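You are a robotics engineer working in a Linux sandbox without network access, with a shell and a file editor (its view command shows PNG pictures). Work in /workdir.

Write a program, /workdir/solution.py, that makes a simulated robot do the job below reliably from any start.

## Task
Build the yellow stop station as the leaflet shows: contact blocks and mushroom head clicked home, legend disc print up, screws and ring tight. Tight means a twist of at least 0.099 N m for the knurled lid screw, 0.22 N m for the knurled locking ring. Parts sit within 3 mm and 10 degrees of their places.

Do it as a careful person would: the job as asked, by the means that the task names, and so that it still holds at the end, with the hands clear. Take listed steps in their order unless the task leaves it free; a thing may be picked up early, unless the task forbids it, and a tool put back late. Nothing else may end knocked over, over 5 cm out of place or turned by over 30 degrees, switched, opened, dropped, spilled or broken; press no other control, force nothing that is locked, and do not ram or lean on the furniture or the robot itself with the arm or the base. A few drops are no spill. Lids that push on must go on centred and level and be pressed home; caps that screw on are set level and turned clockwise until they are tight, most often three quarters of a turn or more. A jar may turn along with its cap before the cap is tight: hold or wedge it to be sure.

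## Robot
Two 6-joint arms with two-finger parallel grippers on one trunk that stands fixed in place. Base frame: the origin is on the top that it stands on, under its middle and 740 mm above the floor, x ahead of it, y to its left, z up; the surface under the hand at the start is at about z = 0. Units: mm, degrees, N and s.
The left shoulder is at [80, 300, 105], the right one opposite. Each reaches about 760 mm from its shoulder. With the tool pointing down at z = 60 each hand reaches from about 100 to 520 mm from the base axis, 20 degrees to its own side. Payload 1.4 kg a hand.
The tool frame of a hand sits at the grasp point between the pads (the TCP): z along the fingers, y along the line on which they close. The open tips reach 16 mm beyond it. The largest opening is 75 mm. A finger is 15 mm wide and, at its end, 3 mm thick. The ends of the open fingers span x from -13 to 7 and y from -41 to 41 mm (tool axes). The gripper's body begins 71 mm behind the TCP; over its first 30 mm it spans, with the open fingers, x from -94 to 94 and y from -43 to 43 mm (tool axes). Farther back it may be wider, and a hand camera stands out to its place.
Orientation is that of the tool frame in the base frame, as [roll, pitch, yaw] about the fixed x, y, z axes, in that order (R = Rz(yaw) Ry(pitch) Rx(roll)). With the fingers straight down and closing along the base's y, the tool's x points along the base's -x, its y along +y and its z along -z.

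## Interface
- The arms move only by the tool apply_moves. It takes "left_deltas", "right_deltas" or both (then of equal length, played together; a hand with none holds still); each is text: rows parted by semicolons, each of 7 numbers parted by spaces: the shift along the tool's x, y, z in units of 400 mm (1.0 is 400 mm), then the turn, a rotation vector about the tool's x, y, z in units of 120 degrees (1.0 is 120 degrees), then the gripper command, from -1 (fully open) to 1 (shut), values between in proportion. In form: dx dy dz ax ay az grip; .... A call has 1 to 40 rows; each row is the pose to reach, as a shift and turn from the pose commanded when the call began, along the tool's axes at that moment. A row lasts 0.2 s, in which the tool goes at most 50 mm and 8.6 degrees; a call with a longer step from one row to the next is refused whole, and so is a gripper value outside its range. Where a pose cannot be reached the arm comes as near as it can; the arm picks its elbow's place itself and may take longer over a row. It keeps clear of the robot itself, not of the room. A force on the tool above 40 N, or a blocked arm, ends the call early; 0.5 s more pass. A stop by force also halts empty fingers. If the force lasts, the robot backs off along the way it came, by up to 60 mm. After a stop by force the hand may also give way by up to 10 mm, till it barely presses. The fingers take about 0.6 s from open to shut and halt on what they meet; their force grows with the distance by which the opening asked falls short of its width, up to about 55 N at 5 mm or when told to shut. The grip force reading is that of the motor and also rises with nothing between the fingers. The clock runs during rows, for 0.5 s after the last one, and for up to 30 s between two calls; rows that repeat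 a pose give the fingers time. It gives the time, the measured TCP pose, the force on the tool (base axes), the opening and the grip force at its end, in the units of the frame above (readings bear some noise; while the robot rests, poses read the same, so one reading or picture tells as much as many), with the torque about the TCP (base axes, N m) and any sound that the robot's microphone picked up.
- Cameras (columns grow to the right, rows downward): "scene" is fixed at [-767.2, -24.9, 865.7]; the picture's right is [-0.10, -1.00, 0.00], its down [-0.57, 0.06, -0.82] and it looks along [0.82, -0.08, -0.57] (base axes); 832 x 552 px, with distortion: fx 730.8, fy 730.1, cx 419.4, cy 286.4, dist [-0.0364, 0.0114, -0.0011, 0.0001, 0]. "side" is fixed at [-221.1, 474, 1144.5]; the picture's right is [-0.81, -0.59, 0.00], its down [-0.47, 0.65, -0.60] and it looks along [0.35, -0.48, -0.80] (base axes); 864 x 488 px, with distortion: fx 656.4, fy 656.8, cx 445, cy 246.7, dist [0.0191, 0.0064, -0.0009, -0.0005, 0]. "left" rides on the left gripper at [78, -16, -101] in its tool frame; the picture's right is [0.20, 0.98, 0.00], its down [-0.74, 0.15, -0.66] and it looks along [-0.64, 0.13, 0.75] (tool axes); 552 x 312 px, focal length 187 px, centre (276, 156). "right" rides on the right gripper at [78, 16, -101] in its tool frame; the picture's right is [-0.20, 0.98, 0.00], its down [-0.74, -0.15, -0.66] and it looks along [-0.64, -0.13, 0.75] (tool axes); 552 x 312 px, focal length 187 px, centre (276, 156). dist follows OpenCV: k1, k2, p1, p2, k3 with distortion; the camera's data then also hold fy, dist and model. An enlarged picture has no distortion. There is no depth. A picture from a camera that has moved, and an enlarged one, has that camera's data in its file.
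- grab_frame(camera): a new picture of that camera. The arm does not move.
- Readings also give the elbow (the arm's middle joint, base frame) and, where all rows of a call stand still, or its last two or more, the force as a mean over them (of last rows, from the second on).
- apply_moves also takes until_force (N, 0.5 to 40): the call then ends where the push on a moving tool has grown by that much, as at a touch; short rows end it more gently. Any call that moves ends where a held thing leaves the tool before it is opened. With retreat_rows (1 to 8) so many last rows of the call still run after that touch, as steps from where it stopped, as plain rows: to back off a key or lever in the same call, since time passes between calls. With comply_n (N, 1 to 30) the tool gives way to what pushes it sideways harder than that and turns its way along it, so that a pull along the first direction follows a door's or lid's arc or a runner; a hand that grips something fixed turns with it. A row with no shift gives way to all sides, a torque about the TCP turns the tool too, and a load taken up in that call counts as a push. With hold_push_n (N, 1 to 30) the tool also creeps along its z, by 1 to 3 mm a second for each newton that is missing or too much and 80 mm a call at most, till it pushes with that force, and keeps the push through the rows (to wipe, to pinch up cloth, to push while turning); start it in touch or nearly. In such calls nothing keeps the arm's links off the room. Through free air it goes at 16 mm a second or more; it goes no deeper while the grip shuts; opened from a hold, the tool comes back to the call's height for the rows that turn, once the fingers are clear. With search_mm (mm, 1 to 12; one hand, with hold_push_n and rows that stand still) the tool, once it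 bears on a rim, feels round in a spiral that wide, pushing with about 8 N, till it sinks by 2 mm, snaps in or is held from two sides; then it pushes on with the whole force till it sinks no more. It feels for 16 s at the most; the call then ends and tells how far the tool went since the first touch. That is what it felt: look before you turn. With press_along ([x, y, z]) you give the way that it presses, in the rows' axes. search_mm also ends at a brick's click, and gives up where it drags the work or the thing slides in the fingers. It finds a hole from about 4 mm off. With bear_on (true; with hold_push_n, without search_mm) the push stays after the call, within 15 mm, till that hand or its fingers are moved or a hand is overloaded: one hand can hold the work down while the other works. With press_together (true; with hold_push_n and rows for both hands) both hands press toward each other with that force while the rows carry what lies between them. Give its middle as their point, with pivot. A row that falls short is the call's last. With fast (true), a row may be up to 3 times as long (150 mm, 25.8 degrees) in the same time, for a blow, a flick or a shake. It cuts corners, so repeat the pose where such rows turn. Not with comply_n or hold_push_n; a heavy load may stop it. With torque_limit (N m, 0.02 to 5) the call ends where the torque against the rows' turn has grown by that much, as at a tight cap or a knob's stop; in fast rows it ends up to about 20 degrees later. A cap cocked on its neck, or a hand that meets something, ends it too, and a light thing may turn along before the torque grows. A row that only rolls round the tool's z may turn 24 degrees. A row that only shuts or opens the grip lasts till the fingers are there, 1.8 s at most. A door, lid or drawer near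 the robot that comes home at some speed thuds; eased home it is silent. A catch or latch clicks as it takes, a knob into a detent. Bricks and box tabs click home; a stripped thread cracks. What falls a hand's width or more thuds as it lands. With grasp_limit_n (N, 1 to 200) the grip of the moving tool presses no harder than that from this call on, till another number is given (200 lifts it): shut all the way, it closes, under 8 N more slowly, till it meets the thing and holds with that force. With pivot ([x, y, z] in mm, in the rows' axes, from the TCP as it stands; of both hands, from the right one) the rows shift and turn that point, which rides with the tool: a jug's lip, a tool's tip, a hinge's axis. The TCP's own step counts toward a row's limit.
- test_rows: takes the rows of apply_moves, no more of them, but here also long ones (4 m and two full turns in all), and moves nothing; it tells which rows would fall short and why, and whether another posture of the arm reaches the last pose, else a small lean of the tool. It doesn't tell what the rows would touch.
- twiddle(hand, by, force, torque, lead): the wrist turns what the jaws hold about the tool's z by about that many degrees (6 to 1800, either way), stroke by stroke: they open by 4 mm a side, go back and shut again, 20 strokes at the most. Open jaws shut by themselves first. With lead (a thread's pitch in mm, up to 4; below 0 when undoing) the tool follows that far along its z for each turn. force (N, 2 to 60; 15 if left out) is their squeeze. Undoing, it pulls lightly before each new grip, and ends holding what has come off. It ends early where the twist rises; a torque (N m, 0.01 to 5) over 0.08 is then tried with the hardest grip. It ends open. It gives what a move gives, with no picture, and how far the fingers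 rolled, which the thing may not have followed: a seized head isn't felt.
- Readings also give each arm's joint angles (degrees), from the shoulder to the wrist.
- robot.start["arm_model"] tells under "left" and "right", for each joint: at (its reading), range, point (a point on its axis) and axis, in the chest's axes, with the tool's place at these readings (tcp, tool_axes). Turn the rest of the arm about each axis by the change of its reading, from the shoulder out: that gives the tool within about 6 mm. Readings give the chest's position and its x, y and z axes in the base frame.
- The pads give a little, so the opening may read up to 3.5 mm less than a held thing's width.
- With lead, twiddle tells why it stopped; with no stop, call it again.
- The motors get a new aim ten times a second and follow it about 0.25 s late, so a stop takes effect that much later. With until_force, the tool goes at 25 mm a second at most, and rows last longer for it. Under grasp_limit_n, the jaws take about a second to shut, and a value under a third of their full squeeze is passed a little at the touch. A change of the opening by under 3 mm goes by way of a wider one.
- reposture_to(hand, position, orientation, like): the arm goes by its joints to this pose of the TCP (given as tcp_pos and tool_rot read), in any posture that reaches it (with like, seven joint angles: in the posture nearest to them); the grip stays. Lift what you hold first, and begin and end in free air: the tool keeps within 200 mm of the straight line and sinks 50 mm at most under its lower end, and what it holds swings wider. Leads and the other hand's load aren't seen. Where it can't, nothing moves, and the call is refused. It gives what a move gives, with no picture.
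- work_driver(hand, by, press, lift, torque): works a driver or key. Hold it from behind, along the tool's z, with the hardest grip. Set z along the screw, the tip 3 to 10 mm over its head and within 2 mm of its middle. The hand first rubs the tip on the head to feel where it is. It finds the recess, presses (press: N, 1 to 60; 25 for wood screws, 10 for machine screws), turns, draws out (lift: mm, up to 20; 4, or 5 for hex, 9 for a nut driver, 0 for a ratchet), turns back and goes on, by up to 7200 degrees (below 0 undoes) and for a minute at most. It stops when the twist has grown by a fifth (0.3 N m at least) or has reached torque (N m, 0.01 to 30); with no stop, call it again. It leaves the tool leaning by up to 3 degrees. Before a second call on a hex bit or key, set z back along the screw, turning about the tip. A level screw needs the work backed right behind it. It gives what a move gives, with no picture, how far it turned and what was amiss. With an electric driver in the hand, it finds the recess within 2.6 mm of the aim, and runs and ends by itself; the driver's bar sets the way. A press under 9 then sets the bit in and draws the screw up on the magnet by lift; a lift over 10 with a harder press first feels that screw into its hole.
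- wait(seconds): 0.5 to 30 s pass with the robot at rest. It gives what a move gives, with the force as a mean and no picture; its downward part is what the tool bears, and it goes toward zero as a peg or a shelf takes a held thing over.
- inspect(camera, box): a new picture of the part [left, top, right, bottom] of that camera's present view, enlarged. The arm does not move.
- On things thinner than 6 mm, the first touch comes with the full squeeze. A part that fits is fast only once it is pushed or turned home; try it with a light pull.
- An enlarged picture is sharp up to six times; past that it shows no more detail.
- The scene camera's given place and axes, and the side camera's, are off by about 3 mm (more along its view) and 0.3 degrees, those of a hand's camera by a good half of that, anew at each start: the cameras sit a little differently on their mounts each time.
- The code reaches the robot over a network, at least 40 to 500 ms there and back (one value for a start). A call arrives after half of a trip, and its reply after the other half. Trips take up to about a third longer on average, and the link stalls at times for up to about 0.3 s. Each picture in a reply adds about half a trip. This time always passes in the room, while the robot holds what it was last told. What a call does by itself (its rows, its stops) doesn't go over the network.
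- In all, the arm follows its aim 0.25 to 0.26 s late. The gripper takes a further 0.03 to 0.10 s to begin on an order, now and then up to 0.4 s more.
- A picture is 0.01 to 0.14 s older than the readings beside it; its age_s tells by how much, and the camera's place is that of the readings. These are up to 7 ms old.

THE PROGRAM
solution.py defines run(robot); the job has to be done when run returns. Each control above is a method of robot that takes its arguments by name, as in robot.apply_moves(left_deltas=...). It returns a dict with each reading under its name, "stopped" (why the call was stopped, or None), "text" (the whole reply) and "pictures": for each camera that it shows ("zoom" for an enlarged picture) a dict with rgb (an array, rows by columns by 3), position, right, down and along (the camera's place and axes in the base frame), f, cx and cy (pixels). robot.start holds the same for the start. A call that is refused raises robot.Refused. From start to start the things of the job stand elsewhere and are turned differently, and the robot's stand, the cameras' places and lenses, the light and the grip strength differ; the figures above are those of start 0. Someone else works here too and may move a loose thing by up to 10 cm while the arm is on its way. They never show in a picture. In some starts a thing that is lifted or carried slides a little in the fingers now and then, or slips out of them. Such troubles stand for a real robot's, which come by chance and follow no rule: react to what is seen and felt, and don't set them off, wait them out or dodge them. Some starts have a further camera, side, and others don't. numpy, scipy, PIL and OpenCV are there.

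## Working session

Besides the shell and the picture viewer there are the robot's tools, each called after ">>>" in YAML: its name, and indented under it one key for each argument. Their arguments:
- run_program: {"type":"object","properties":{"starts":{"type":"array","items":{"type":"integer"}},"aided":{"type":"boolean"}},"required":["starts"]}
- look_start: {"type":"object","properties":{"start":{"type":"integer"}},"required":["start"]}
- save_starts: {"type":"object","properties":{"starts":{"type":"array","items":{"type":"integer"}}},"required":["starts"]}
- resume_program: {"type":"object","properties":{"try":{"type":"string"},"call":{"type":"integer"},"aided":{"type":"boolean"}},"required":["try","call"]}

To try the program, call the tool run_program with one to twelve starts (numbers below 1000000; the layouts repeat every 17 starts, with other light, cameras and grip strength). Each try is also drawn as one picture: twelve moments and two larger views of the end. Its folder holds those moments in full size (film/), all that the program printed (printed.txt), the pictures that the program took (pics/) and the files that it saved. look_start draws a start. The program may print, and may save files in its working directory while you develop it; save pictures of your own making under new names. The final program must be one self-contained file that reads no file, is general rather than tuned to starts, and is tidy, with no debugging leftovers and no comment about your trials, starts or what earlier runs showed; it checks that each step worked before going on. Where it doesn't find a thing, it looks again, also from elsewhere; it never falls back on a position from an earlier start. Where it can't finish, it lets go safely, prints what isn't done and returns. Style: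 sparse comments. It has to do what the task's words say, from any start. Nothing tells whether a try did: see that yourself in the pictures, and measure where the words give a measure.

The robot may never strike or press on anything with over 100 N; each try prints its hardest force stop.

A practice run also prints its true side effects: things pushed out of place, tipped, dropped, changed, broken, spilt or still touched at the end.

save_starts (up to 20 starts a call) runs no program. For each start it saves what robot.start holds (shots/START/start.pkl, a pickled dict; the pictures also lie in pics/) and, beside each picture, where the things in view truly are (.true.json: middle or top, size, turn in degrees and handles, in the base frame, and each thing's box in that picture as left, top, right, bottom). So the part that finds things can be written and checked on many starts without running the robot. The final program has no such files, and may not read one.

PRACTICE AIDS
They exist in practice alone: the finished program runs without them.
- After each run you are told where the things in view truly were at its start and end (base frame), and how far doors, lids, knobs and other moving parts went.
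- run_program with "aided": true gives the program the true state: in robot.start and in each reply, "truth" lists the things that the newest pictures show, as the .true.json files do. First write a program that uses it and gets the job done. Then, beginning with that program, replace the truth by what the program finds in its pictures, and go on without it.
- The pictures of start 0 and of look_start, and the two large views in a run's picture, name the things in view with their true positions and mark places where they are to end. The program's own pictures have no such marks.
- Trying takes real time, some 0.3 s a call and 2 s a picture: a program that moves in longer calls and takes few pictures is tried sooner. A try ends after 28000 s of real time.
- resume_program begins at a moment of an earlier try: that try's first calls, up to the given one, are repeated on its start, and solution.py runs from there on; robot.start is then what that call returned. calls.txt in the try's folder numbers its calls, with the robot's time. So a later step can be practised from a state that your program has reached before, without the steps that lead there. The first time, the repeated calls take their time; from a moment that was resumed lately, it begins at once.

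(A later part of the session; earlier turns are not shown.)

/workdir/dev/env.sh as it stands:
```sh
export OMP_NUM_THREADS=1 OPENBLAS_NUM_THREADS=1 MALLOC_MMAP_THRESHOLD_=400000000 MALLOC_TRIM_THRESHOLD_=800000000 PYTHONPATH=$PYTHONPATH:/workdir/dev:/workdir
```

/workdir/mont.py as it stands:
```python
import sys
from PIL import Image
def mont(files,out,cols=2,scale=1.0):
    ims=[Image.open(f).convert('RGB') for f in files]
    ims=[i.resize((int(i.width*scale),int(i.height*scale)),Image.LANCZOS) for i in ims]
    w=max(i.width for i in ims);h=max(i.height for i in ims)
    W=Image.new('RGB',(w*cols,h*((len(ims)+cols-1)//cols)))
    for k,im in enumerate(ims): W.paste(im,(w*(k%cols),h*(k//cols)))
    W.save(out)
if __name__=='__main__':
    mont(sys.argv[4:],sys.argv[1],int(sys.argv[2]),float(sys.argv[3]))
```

```bash
cd /workdir && grep -n 'disc\|holder\|SURVEY\|GONE\|leaflet\|CHECKP' runs/057_start4027/log.txt | cut -c1-170 | head -50
```

```text
2:  leaflet [610.67 -36.   -47.24] [1.2 1.2]
7:    rec scene legend disc [ 573. -297.   31.] merit 0.88 [ 569.96 -296.16   29.98] up [ 0. -0.  1.] 
8:  fit003 scene legend disc ok s=0.82 z=0.2 len=196 [-0.08  0.06 -0.01 -0.03 -0.04 -0.  ]  
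43:    rec right legend disc [ 429. -429.   31.] merit 0.00
44:    rec right legend disc [ 561. -294.   31.] merit 0.92 [ 572.48 -296.93   27.45] up [-0.01  0.01  1.  ] 
45:  fit017 right legend disc ok s=0.86 z=1.2 len=161 [ 0.19 -0.35 -2.55  0.39  0.49 -0.05]  
53:    best_of holder [0.08 0.22 0.56 0.56 0.41 0.11 0.06 0.05 0.06 0.05]
54:  fit022 scene holder ok s=0.56 z=1.4 len=295 [-0.7   1.2  -0.32 -0.25  0.31 -2.16]  
55:    best_of holder [0.12 0.73 0.77 0.75 0.25 0.13 0.1  0.05 0.04 0.01]
56:  fit023 side holder ok s=0.77 z=1.2 len=267 [ 0.11 -1.47  0.59 -0.21  0.24  1.81]  
57:    best_of holder [0.1  0.68 0.72 0.72 0.45 0.19 0.14 0.11 0.08 0.08]
58:  fit024 right holder ok s=0.72 z=1.5 len=176 [ 0.88  0.38  1.77 -0.2   0.13 -2.23]  
59:SURVEY 15 [3. 2. 0.] t=49 n=63 base 0/0 lid 2/0 lege 1/0 mush 0/0 red  1/0 red  1/0 gree 1/0 scre 1/0 scre 0/0 grom 1/1 grom 0/0 ring 1/0 hold 1/0 leaf 5/1
60:CHECKPOINT 63 survey t=49
81:CHECKPOINT 88 DONE red block t=96
108:CHECKPOINT 117 DONE green block t=142
135:CHECKPOINT 149 DONE red block t=200
165:CHECKPOINT 176 DONE grommet t=237
199:CHECKPOINT 210 DONE grommet t=287
223:CHECKPOINT 239 DONE lid t=334
287:CHECKPOINT 349 DONE screw t=531
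288:  GONE legend disc [ 572.66 -295.88   30.95] side
358:CHECKPOINT 473 DONE screw t=770
362:    rec side legend disc [ 591. -288.   31.] merit 0.00
375:TROUBLE the legend disc or the base is not to be seen t=845
376:    rec scene legend disc [ 579. -297.   31.] merit 0.86 [ 572.99 -295.31   30.19] up [ 0. -0.  1.] 
377:    rec side legend disc [ 567. -294.   31.] merit 0.93 [ 572.63 -295.29   30.23] up [-0.01  0.    1.  ] 
378:    rec scene legend disc [ 579. -297.   31.] merit 0.86 [ 572.99 -295.31   30.19] up [ 0. -0.  1.] 
379:    rec side legend disc [ 567. -294.   31.] merit 0.93 [ 572.63 -295.29   30.23] up [-0.01  0.    1.  ] 
380:    rec right legend disc [ 564. -300.   31.] merit 0.93 [ 571.89 -297.6    29.32] up [-0.01 -0.01  1.  ] 
381:    rec right legend disc [ 564. -306.   31.] merit 0.88 [ 573.12 -296.31   29.64] up [-0.  0.  1.] 
385:    rec side legend disc [ 594. -291.   31.] merit 0.48 [ 597.95 -301.32    0.1 ] up [-0. -0.  1.] 
398:    rec right legend disc [ 564. -288.   31.] merit 0.89 [ 571.89 -294.13   28.84] up [-0.  0.  1.] 
399:TROUBLE the legend disc or the base is not to be seen t=922
400:    rec right legend disc [ 564. -288.   31.] merit 0.89 [ 571.95 -294.14   28.91] up [-0.01  0.    1.  ] 
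401:    rec scene legend disc [ 579. -297.   31.] merit 0.88 [ 573.02 -295.32   30.2 ] up [ 0. -0.  1.] 
402:    rec scene legend disc [ 579. -297.   31.] merit 0.87 [ 573.02 -295.32   30.19] up [ 0. -0.  1.] 
403:    rec right legend disc [ 564. -297.   31.] merit 0.92 [ 572.22 -296.44   29.2 ] up [-0. -0.  1.] 
404:    rec right legend disc [ 567. -294.   31.] merit 0.96 [ 572.56 -294.23   29.23] up [-0. -0.  1.] 
405:    rec right legend disc [ 567. -306.   31.] merit 0.88 [ 573.83 -296.12   29.97] up [-0.  0.  1.] 
406:    rec side legend disc [ 594. -291.   31.] merit 0.50 [ 597.94 -301.25    0.05] up [-0. -0.  1.] 
410:    rec right legend disc [ 564. -291.   31.] merit 0.92 [ 572.97 -295.38   29.16] up [-0.    0.01  1.  ] 
420:TROUBLE the legend disc or the base is not to be seen t=995
421:    rec right legend disc [ 564. -291.   31.] merit 0.90 [ 572.32 -294.45   29.03] up [-0.  0.  1.] 
422:    rec scene legend disc [ 579. -297.   31.] merit 0.87 [ 573.02 -295.32   30.19] up [ 0. -0.  1.] 
423:    rec scene legend disc [ 579. -297.   31.] merit 0.87 [ 573.02 -295.32   30.19] up [ 0. -0.  1.] 
424:    rec right legend disc [ 564. -300.   31.] merit 0.92 [ 571.7  -296.95   29.22] up [-0.01 -0.    1.  ] 
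425:    rec right legend disc [ 567. -294.   31.] merit 0.96 [ 572.56 -294.35   29.35] up [-0.01 -0.    1.  ] 
426:    rec right legend disc [ 567. -306.   31.] merit 0.90 [ 573.09 -295.79   29.84] up [-0.  0.  1.] 
427:    rec side legend disc [ 594. -291.   31.] merit 0.49 [ 597.9  -301.24    0.14] up [-0. -0.  1.] 
```

```bash
cd /workdir && . dev/env.sh && grep -n 'base\|held\|miss' runs/057_start4029/log.txt | grep 'fit\|miss' | cut -c1-130; ls runs/057_start4029/fits | tail -3; python3 mont.py /tmp/m.png 2 1.4 $(ls runs/057_start4029/fits/*.jpg | tail -3 | sed -n '1p;3p')
```

```text
4:  fit001 scene base ok s=0.98 z=0.8 len=714 [ 0.15 -0.28 -4.88 -0.01  0.19  0.05]  
29:  fit011 side base ok s=0.94 z=0.8 len=673 [ 2.43 -0.51 -4.56  0.17 -0.08  0.13]  
37:  fit015 right base ok s=0.62 z=2.1 len=831 [-6.2  -0.43 -4.85  2.83  2.8  -2.14]  
52:  fit018 right base ok LOOSE s=0.59 z=1.8 len=823 [ 4.57 -0.41  3.    0.07  0.72  0.3 ]  
64:  fit022 right base ok s=0.56 z=2.3 len=825 [-4.78  1.04 -0.48 -0.18  0.31  0.25]  
72:  fit023 right base ok s=0.52 z=2.0 len=793 [ 1.16  0.49  1.4  -0.05  0.23 -0.02]  
103:  fit035 right red block(held) ok s=0.94 z=1.3 len=153 [ 0.78 -0.18  0.54 -0.36 -0.19 -0.08]  
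105:  fit036 right base ok s=0.63 z=1.2 len=595 [-0.82 -0.68  0.06  0.06  0.29 -0.08]  
106:  fit037 right red block(held) ok s=0.88 z=0.5 len=158 [-0.03 -0.01 -0.01 -0.07  0.03 -0.14]  
107:  fit038 right base ok s=0.65 z=1.0 len=609 [-0.31 -0.26  0.06  0.03  0.25 -0.08]  
108:  fit039 right red block(held) ok s=0.88 z=0.5 len=159 [-0.06 -0.01 -0.   -0.05  0.11 -0.03]  
109:  fit040 right base BAD s=0.38 z=1.5 len=377 [ 0.69 -0.38  0.68  0.01  0.07 -0.08]  
038.jpg
039.jpg
040.jpg
```

View /tmp/m.png

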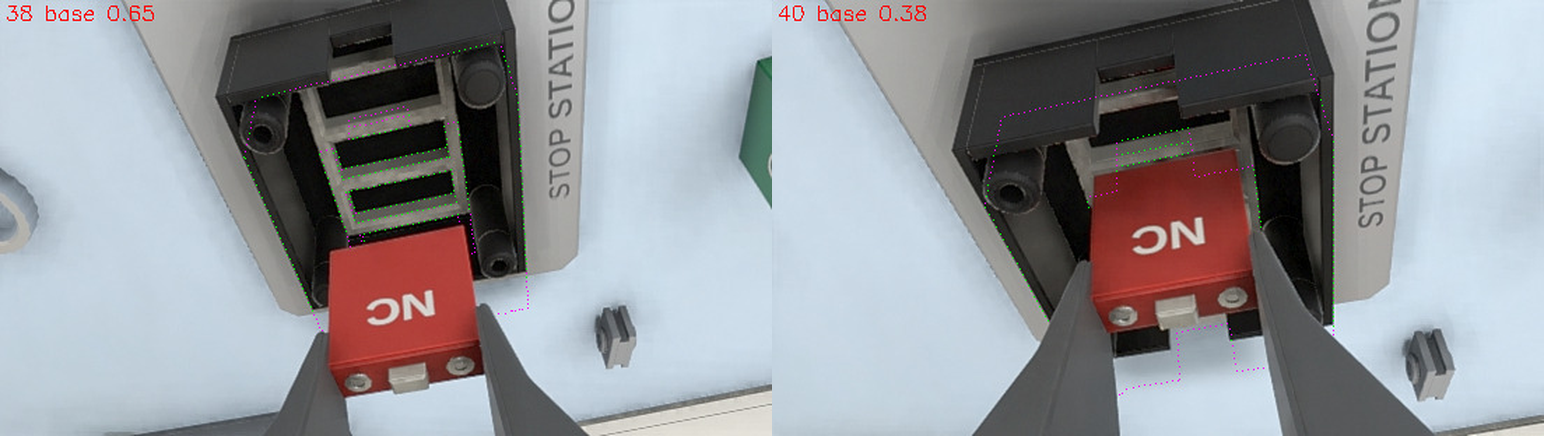

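```bash
cd /workdir && ls && wc -l src/*.py && cat build.py && cat dev/env.sh
```

```text
build.py
dev
mont.py
old
pics
runs
shots
show.py
solution.py
src
start0
   109 src/a_geometry.py
   145 src/b_shapes.py
   170 src/c_vision.py
   197 src/d_world.py
   216 src/e_arm.py
   153 src/f_kinds.py
   258 src/g_planning.py
   247 src/h_search.py
   177 src/i_survey.py
   177 src/j_handling.py
   320 src/k_job.py
   114 src/z_debug.py
  2283 total
import sys,glob,re
final='final' in sys.argv
files=sorted(glob.glob('/workdir/src/[a-y]_*.py'))
extra=[a for a in sys.argv[1:] if a.endswith('.py')]
text='\n\n'.join(open(f).read().rstrip('\n')+'\n' for f in files+([] if final else ['/workdir/src/z_debug.py'])+extra)
if final: text=''.join(l for l in text.splitlines(True) if not l.rstrip().endswith('#dbg'))
open('/workdir/dev/sol.py' if 'lib' in sys.argv else '/workdir/solution.py','w').write(text)
if 'lib' not in sys.argv and not final and not extra: open('/workdir/dev/sol.py','w').write(text)
compile(text,'solution','exec');print(len(text.splitlines()),'lines')
export OMP_NUM_THREADS=1 OPENBLAS_NUM_THREADS=1 MALLOC_MMAP_THRESHOLD_=400000000 MALLOC_TRIM_THRESHOLD_=800000000 PYTHONPATH=$PYTHONPATH:/workdir/dev:/workdir
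```

```bash
cd /workdir && cat src/d_world.py src/f_kinds.py
```

```text
# ---------------------------------------------------------------------------------------------- the estimate


class Trouble(Exception):
    """A step did not go as planned and may be tried again."""


class Missing(Trouble):
    """A thing was not found from any viewpoint."""


class Belief:
    """One Gaussian over all unknown offsets and twists."""

    def __init__(self):
        self.mean, self.covariance = np.zeros(0), np.zeros((0, 0))

    def add(self, sigmas):
        index = len(self.mean) + np.arange(len(sigmas))
        self.mean, self.covariance = np.pad(self.mean, (0, len(sigmas))), np.pad(self.covariance, (0, len(sigmas)))
        self.covariance[index, index] = np.square(sigmas)
        return index

    def fade(self, index, keep, covariance):
        self.mean[index] *= keep
        self.covariance[index] *= keep
        self.covariance[:, index] *= keep
        self.covariance[np.ix_(index, index)] += (1 - keep**2) * covariance

    def widen(self, index, covariance):
        self.covariance[np.ix_(index, index)] += covariance

    def matrix(self, terms):
        J = np.zeros((6, len(self.mean)))
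        for index, block in terms:
            J[:, index] += block
        return J

    def predict(self, terms):
        J = self.matrix(terms)
        return J @ self.covariance @ J.T + 1e-4 * np.eye(6)

    def observe(self, row, miss, sigma):
        pull = self.covariance @ row
        self.mean += pull * miss / (row @ pull + sigma**2)
        self.covariance -= np.outer(pull, pull) / (row @ pull + sigma**2)

    def update(self, terms, fit):
        before = self.predict(terms)
        gain = self.covariance @ self.matrix(terms).T @ inv(before)
        self.mean += gain @ untwist(inv(fit.guess) @ fit.pose)
        self.covariance -= gain @ (before - fit.covariance) @ gain.T
        self.covariance = (self.covariance + self.covariance.T) / 2


def between_pads(local, sigmas):
    """Covariance, in a held part's own axes, of errors that are given about the pads."""
    A = adjoint(inv(local) @ PADS)
    return A @ np.diag(np.square(sigmas)) @ A.T


class Thing:
    """fallen: it may lie any way up. askew: it doesn't rest squarely on the table."""

    def __init__(self, belief, kind):
        self.belief, self.kind, self.model, self.bodies = belief, kind, kind.model, kind.bodies
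        self.index, self.anchor, self.hand, self.last = belief.add(np.zeros(6)), None, None, None
        self.free = np.outer(*[[1, 1, 1, 1, 1, not kind.round]] * 2)
        self.fallen = self.askew = False

    def put(self, pose, covariance, hand=None, askew=False):
        self.anchor, self.hand, self.askew = pose, hand, askew
        self.belief.fade(self.index, 0, covariance * self.free)

    def loosen(self, covariance):
        self.belief.widen(self.index, covariance * self.free)

    def lose(self, fallen=False):
        self.last, self.anchor, self.hand = self.pose, None, None
        self.fallen |= fallen

    @property
    def lost(self):
        return self.anchor is None

    @property
    def leeway(self):
        """How it may have shifted unseen."""
        if self.hand:
            return self.free * between_pads(self.local, [2.5, 0.4, 2.5, 1.5, 7, 1.5])
        return self.free * (spread(self.pose, 3, 3, 8, 8) if self.askew else spread(self.pose, 4, 0.1, 0.1, 6))

    @property
    def local(self):
        """The pose in the hand that holds it, else in the base frame."""
        self.anchor = self.anchor @ twist(self.belief.mean[self.index])
        self.belief.mean[self.index] = 0
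        return self.anchor

    @property
    def pose(self):
        return self.hand.pose @ self.local if self.hand else self.local

    @property
    def middle(self):
        return move(self.pose, [self.model.middle])[0]


class Camera:
    """A fixed camera. Its true pose is the given one times a small unknown twist."""

    def __init__(self, world, name, sigmas=(3, 3, 8, 0.3, 0.3, 0.3)):
        self.world, self.belief, self.name = world, world.belief, name
        picture = world.robot.start["pictures"][name]
        self.given, self.whole, self.mount = picture_pose(picture), View(picture), self.belief.add(sigmas)
        self.tone = None

    @property
    def eye(self):
        return self.given @ twist(self.belief.mean[self.mount])

    def terms(self, pose, hand=None):
        """How the unknowns act on where a thing at this pose appears."""
        return [(self.mount, -adjoint(inv(pose) @ self.eye))]

    def shoot(self, low=0, high=1e4):
        """A picture enlarged on a box of pixels."""
        size = self.whole.size
        span = size * np.clip(((high - low) / size).max(), 1 / 6, 1)
        corner = np.clip((low + high - span) / 2, 0, size - span)
        reply = self.world.robot.inspect(camera=self.name, box=[int(round(v)) for v in (*corner, *(corner + span))])
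        return View(reply["pictures"]["zoom"])

    def shoot_at(self, points, border):
        X = move(inv(self.eye), points)
        pixels, border = self.whole.project(X), border * self.whole.focal / max(X[:, 2].mean(), 50) + 4
        return self.shoot(np.maximum(pixels.min(0) - border, 0), np.minimum(pixels.max(0) + border, self.whole.size))

    def doubt(self, thing):
        """By how many mm a thing may appear beside where it is expected."""
        spread = self.belief.predict(self.terms(thing.pose, thing.hand) + [(thing.index, np.eye(6))])[:3, :3]
        ray = inv(thing.pose)[:3] @ self.eye[:, 3]
        return np.sqrt(np.trace(spread) - ray @ spread @ ray / (ray @ ray))

    def around(self, *things):
        """Models and poses in the view of all but these things."""
        others = [(t.model, t.pose) for t in self.world.known() if t not in things]
        others += [(finger_model(arm.gap), arm.pose) for arm in self.world.arms]
        return [(model, inv(self.eye) @ pose) for model, pose in others]

    def behind(self, point, *things):
        """Where the ray through a point first meets the table or a thing other than these, and the material there."""
        eye = self.eye
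        ray = move(inv(eye), [point])
        hits = [(eye[2, 3] / (eye[2, 3] - point[2]), "table")]
        for model, pose in self.around(*things):
            depth, solid, _ = model.cast(pose, ray)
            hits.append((depth[0], model.solids[solid[0]].material))
        depth, material = min(hits)
        return move(eye, depth * ray)[0], material

    def loosen(self):
        """Allows for a larger error in where the camera is."""

    def measure(self, view, thing, start=None):
        """Fits the thing in the view, allowing that it has shifted, and updates the belief if it is there."""
        terms, strict = self.terms(thing.pose, thing.hand) + [(thing.index, np.eye(6))], self.belief.covariance.copy()
        guess, others = inv(self.eye) @ thing.pose, self.around(thing)
        start, blur = None if start is None else inv(self.eye) @ start, 0.8 if thing.hand else 0.2
        fit = first = Fit(view, thing.model, guess, self.belief.predict(terms), others, start, blur)
        if fit.support < 0.8 or fit.surprise > 4:
            thing.loosen(thing.leeway)
            if not thing.hand:
                self.loosen()
            loose = Fit(view, thing.model, guess, self.belief.predict(terms), others, start, blur)
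            if loose.support > fit.support + (-0.02 if fit.surprise > 4 else 0.15 if thing.hand else 0.07):
                fit = loose
        lenience = (fit is first) * (0.28 if thing.hand else 0.12) + 0.04 * min(self.world.setbacks, 3)
        good = fit.support > thing.kind.least * (1 - lenience) and fit.surprise < 6
        if fit is first or not good:
            self.belief.covariance = strict
        if good:
            self.belief.update(terms, fit)
        debug_fit(self, view, thing, fit, good, fit is not first)  #dbg
        return good

    def view_of(self, *things, border=8.0):
        return self.shoot_at(np.concatenate([move(t.pose, t.model.points[t.model.sharp]) for t in things]), border)

    def best_of(self, view, thing, poses, covariance, handicaps=0.0):
        """Of the fits from several poses the best one, as its support and its pose."""
        others = self.around(thing)
        fits = [Fit(view, thing.model, seen, covariance, others, seen) for seen in inv(self.eye) @ np.array(poses)]
        log("    best_of", thing.kind.name, np.array([fit.support for fit in fits]))  #dbg
        fit = fits[np.argmax(np.array([fit.support for fit in fits]) - handicaps)]
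        debug_fit(self, view, thing, fit, True)  #dbg
        return fit.support, self.eye @ fit.pose
# ---------------------------------------------------------------------------------------------- kinds of things

TIP = 14.1  # how far the fingertips reach beyond the tool point
PADS = shift(z=TIP - 3)
Body = collections.namedtuple("Body", "pose half corner ball")
# skew: how far the closing jaws can turn the part. give: how far the fingertips may stay short of the pose.
Grasp = collections.namedtuple("Grasp", "pose width cost skew give", defaults=(0, 0, 0))
Sign = collections.namedtuple("Sign", "colour material height radius")  # the patch that gives a thing away
LEAFLET_BOARD = shift(y=-96) @ turn("x", -30)
PEG = shift(45)  # where on the holder the disc lies
LEANS = (-35, -25, -12, 0, 12, 22, 32, 40, 46, 50)
ROUGH = 4.0  # the cost of a grasp that only serves to fetch or turn a part


def slab(x0, x1, y0, y1, z0, z1, corner=0.0, at=np.eye(4)):
    low, high = np.array([x0, y0, z0]), np.array([x1, y1, z1])
    return Body(at @ shift(*(low + high) / 2), (high - low) / 2, corner, 0)


def post(radius, z0, z1, at=np.eye(4)):
    return slab(-radius, radius, -radius, radius, z0, z1, radius, at)


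def carried(bodies, pose):
    return [body._replace(pose=pose @ body.pose) for body in bodies]


def pinch(height, azimuth, lean):
    """A tool pose with the pads over the origin and their lowest corner at a height."""
    drop = 3 * np.cos(np.radians(lean)) + 6 * abs(np.sin(np.radians(lean)))
    return shift(z=height + drop) @ turn("z", azimuth) @ turn("y", 180 - lean) @ inv(PADS)


def pinches(width, height, azimuths=(0,), rest=np.eye(4), leans=LEANS, **terms):
    return [Grasp(inv(rest) @ pinch(height, azimuth, lean), width, **terms) for azimuth in azimuths for lean in leans]


def rough(width, height, azimuths, rest=np.eye(4)):
    return pinches(width, height, azimuths, rest, (-40,) + LEANS, cost=ROUGH, skew=15, give=5)


def tipped(axis, degrees, centre, height):
    """A part turned about a point of its own axis, which then stands at a height over the origin."""
    return shift(z=height) @ turn(axis, degrees) @ shift(z=-centre)


class Kind:
    """fold: in how many turns about z it looks the same. rests: the ways in which it can lie, the usual one first.
    least: the share of its outline that a picture has to show."""

    def __init__(self, name, solids, bodies, sign=None, fold=1, grasps=(), rests=(np.eye(4),), least=0.58):
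        self.name, self.model, self.bodies, self.grasps, self.rests = name, Model(solids), bodies, grasps, rests
        self.sign, self.least = sign, least
        self.turns, self.round = turn("z", np.arange(fold) * 360 / fold), fold > 2
        balls = []
        for pose, half, corner, _ in bodies if grasps else []:
            grid = np.array(list(itertools.product(*(np.linspace(-h, h, 2 + int(h / 8)) for h in half))))
            grid[:, :2] *= np.minimum(1, (corner or 1e3) / (norm(grid[:, :2], axis=1, keepdims=True) + 1e-9))
            balls += list(move(pose, grid))
        self.balls = np.array(balls)

    def bottom(self, pose):
        return move(pose, self.model.points)[..., 2].min(-1)

    def yaws(self, rest, step):
        return turn("z", np.arange(0, 360 / len(self.turns) if abs(rest[2, 2]) > 0.99 else 360, step))

    @property
    def flips(self):
        """Turns end over end, which leave the outline much the same."""
        middle = shift(*self.model.middle)
        return [middle @ turn(axis, 180) @ inv(middle) for axis in ("" if self in (DISC, RING) else "xy")]

    def tumbles(self, floor):
        """Poses at all slants with the lowest point at a height."""
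        poses = [turn("y", slant) @ turn("z", roll) for slant in np.arange(0, 91 if self in (DISC, RING) else 181, 22.5)
                 for roll in range(0, 180 if slant % 180 and not self.round else 1, 30)]
        return [shift(z=floor - self.bottom(pose)) @ pose for pose in poses]


def block_kind(colour):
    flat, edgewise = tipped("y", 90, 20, 5.8), tipped("x", 90, 20, 16.8)
    grasps = pinches(33.6, 28) + pinches(33.6, 31, cost=0.4) + rough(11.6, 24, (90,))
    grasps += rough(33.6, 0.5, (0, 180), flat) + rough(11.6, 11, (90, 270), edgewise)
    grasps += rough(43, 0.5, (90, 270), shift(-1.5) @ flat)
    return Kind(colour + " block", block_solids(colour), [slab(-6, 6, -17, 17, 0, 40), slab(-3, 3, -4, 4, 40, 43.5)],
                Sign(colour, colour, 22, 14), 2, grasps, (np.eye(4), flat, edgewise))


def grommet_kind():
    flat, edgewise, inverted = tipped("y", 90, 9.6, 7.55), tipped("x", 90, 9.6, 10.5), tipped("y", 180, 9.6, 9.2)
    grasps = pinches(21, 10, skew=15) + rough(15, 4, (90,)) + rough(21, 1, (0, 180), flat)
    grasps += rough(18.8, 1, (90, 270), flat) + rough(18.8, 4, (0, 180), edgewise)
    grasps += rough(15, 4, (90, 270), edgewise) + rough(21, 3, (0,), inverted) + rough(15, 3, (90,), inverted)
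    return Kind("grommet", grommet_solids(), [slab(-7.5, 7.5, -10.5, 10.5, 0, 19)], Sign("drab", "rubber", 10, 9), 2,
                grasps, (np.eye(4), flat, edgewise, inverted))


def lid_kind():
    sides = tipped("y", 90, 17, 36.85), tipped("x", 90, 17, 35.85)
    propped = tipped("y", 142.3, 34.2, 22.5), tipped("x", 141.5, 34.2, 22.3)
    grasps = pinches(20.6, 36.5, range(0, 180, 15))
    for azimuth, wall in ((0, 34.45), (90, 35.45)):
        for y in (wall, -wall):
            rim = shift(-5, y) @ turn("z", azimuth) @ turn("y", 180)
            grasps += pinches(2.8, -11, (0,), rim, (0, 12, 25, 37, 50, 62), cost=ROUGH, skew=15)
        collar = shift(-42) @ turn("y", 90) @ turn("z", azimuth)
        grasps += pinches(20.6, -6, (0,), collar, (-30, -20, -10), cost=ROUGH, skew=15)
    walls = [slab(-37, 37, 33, 36, 0, 31), slab(34, 37, -36, 36, 0, 31)]
    top = [slab(-37, 37, -36, 36, 31, 34), post(10.3, 34, 48.3), post(5, 48.3, 59.5)]
    return Kind("lid", lid_solids(), walls + carried(walls, turn("z", 180)) + top, Sign("yellow", "yellow", 25, 36), 2,
                grasps, (np.eye(4), *sides, *propped))


def screw_kind():
    flat, inverted = tipped("y", 90, 6.8, 7.7), tipped("y", 180, 6.8, 6.85)
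    grasps = pinches(15.4, 1, (0, 180), flat, skew=25, give=2.5) + rough(15.4, 1, (0,), inverted)
    grasps += pinches(3.4, 0, (0, 180), shift(28) @ flat, cost=ROUGH, skew=65, give=6.5)
    return Kind("screw", screw_solids(), [post(7.7, 0, 13.7), post(1.7, -33.6, 0)], Sign("yellow", "brass", 8, 8), 24,
                grasps, (flat, inverted))


def ring_kind():
    rim = tipped("y", 90, 5, 15.65)
    grasps = pinches(31.3, 0.5) + rough(31.3, 9, (0, 180), rim) + rough(10, 20, (90, 270), rim)
    return Kind("ring", ring_solids(), [post(15.7, 0, 10)], Sign("grey", "steel", 10, 15), 24,
                grasps, (np.eye(4), rim), least=0.45)


def head_kind():
    rim, inverted = tipped("y", 90, 14.5, 19.1), tipped("y", 180, 14.5, 7)
    grasps = pinches(38.2, 8) + rough(38.2, 12, (0, 180), rim) + rough(38.2, 0.5, (0,), inverted)
    return Kind("mushroom head", head_solids(), [post(11.2, 0, 10.2), post(19.1, 10.2, 21.5)],
                Sign("red", "red", 17, 17), 24, grasps, (np.eye(4), rim, inverted))


def base_kind():
    half = [slab(-37, 37, 33.2, 36, 10, 42), slab(34.2, 37, -36, 36, 10, 42)]
    half += [post(5.3, 10, 47.5, shift(28, y)) for y in (27, -27)]
    return Kind("base", base_solids(), [slab(-70, 70, -60, 60, 0, 10)] + half + carried(half, turn("z", 180)),
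                Sign("dark", "black", 30, 36), 2, least=0.5)


def leaflet_kind():
    bodies = [slab(-213, 213, -3, back, -100, up, at=LEAFLET_BOARD) for back, up in ((8, 306), (85, 250), (170, 175))]
    return Kind("leaflet", [box(-210, 210, 0, 3, 0, 303, "white").moved(LEAFLET_BOARD)], bodies)


RED_BLOCK, GREEN_BLOCK, GROMMET, SCREW = block_kind("red"), block_kind("green"), grommet_kind(), screw_kind()
LID, RING, HEAD, BASE, LEAFLET = lid_kind(), ring_kind(), head_kind(), base_kind(), leaflet_kind()
DISC = Kind("legend disc", disc_solids(), [post(28.3, 0, 2)], Sign("yellow", "lemon", 31, 25), 24,
            pinches(56.6, -3.5) + pinches(56.6, -0.5, cost=2, leans=(0, 12)), (shift(z=30), np.eye(4)))
HOLDER = Kind("holder", holder_solids(), [slab(-80, 80, -20, 20, 0, 18), post(16, 18, 35, PEG)], least=0.45)
```

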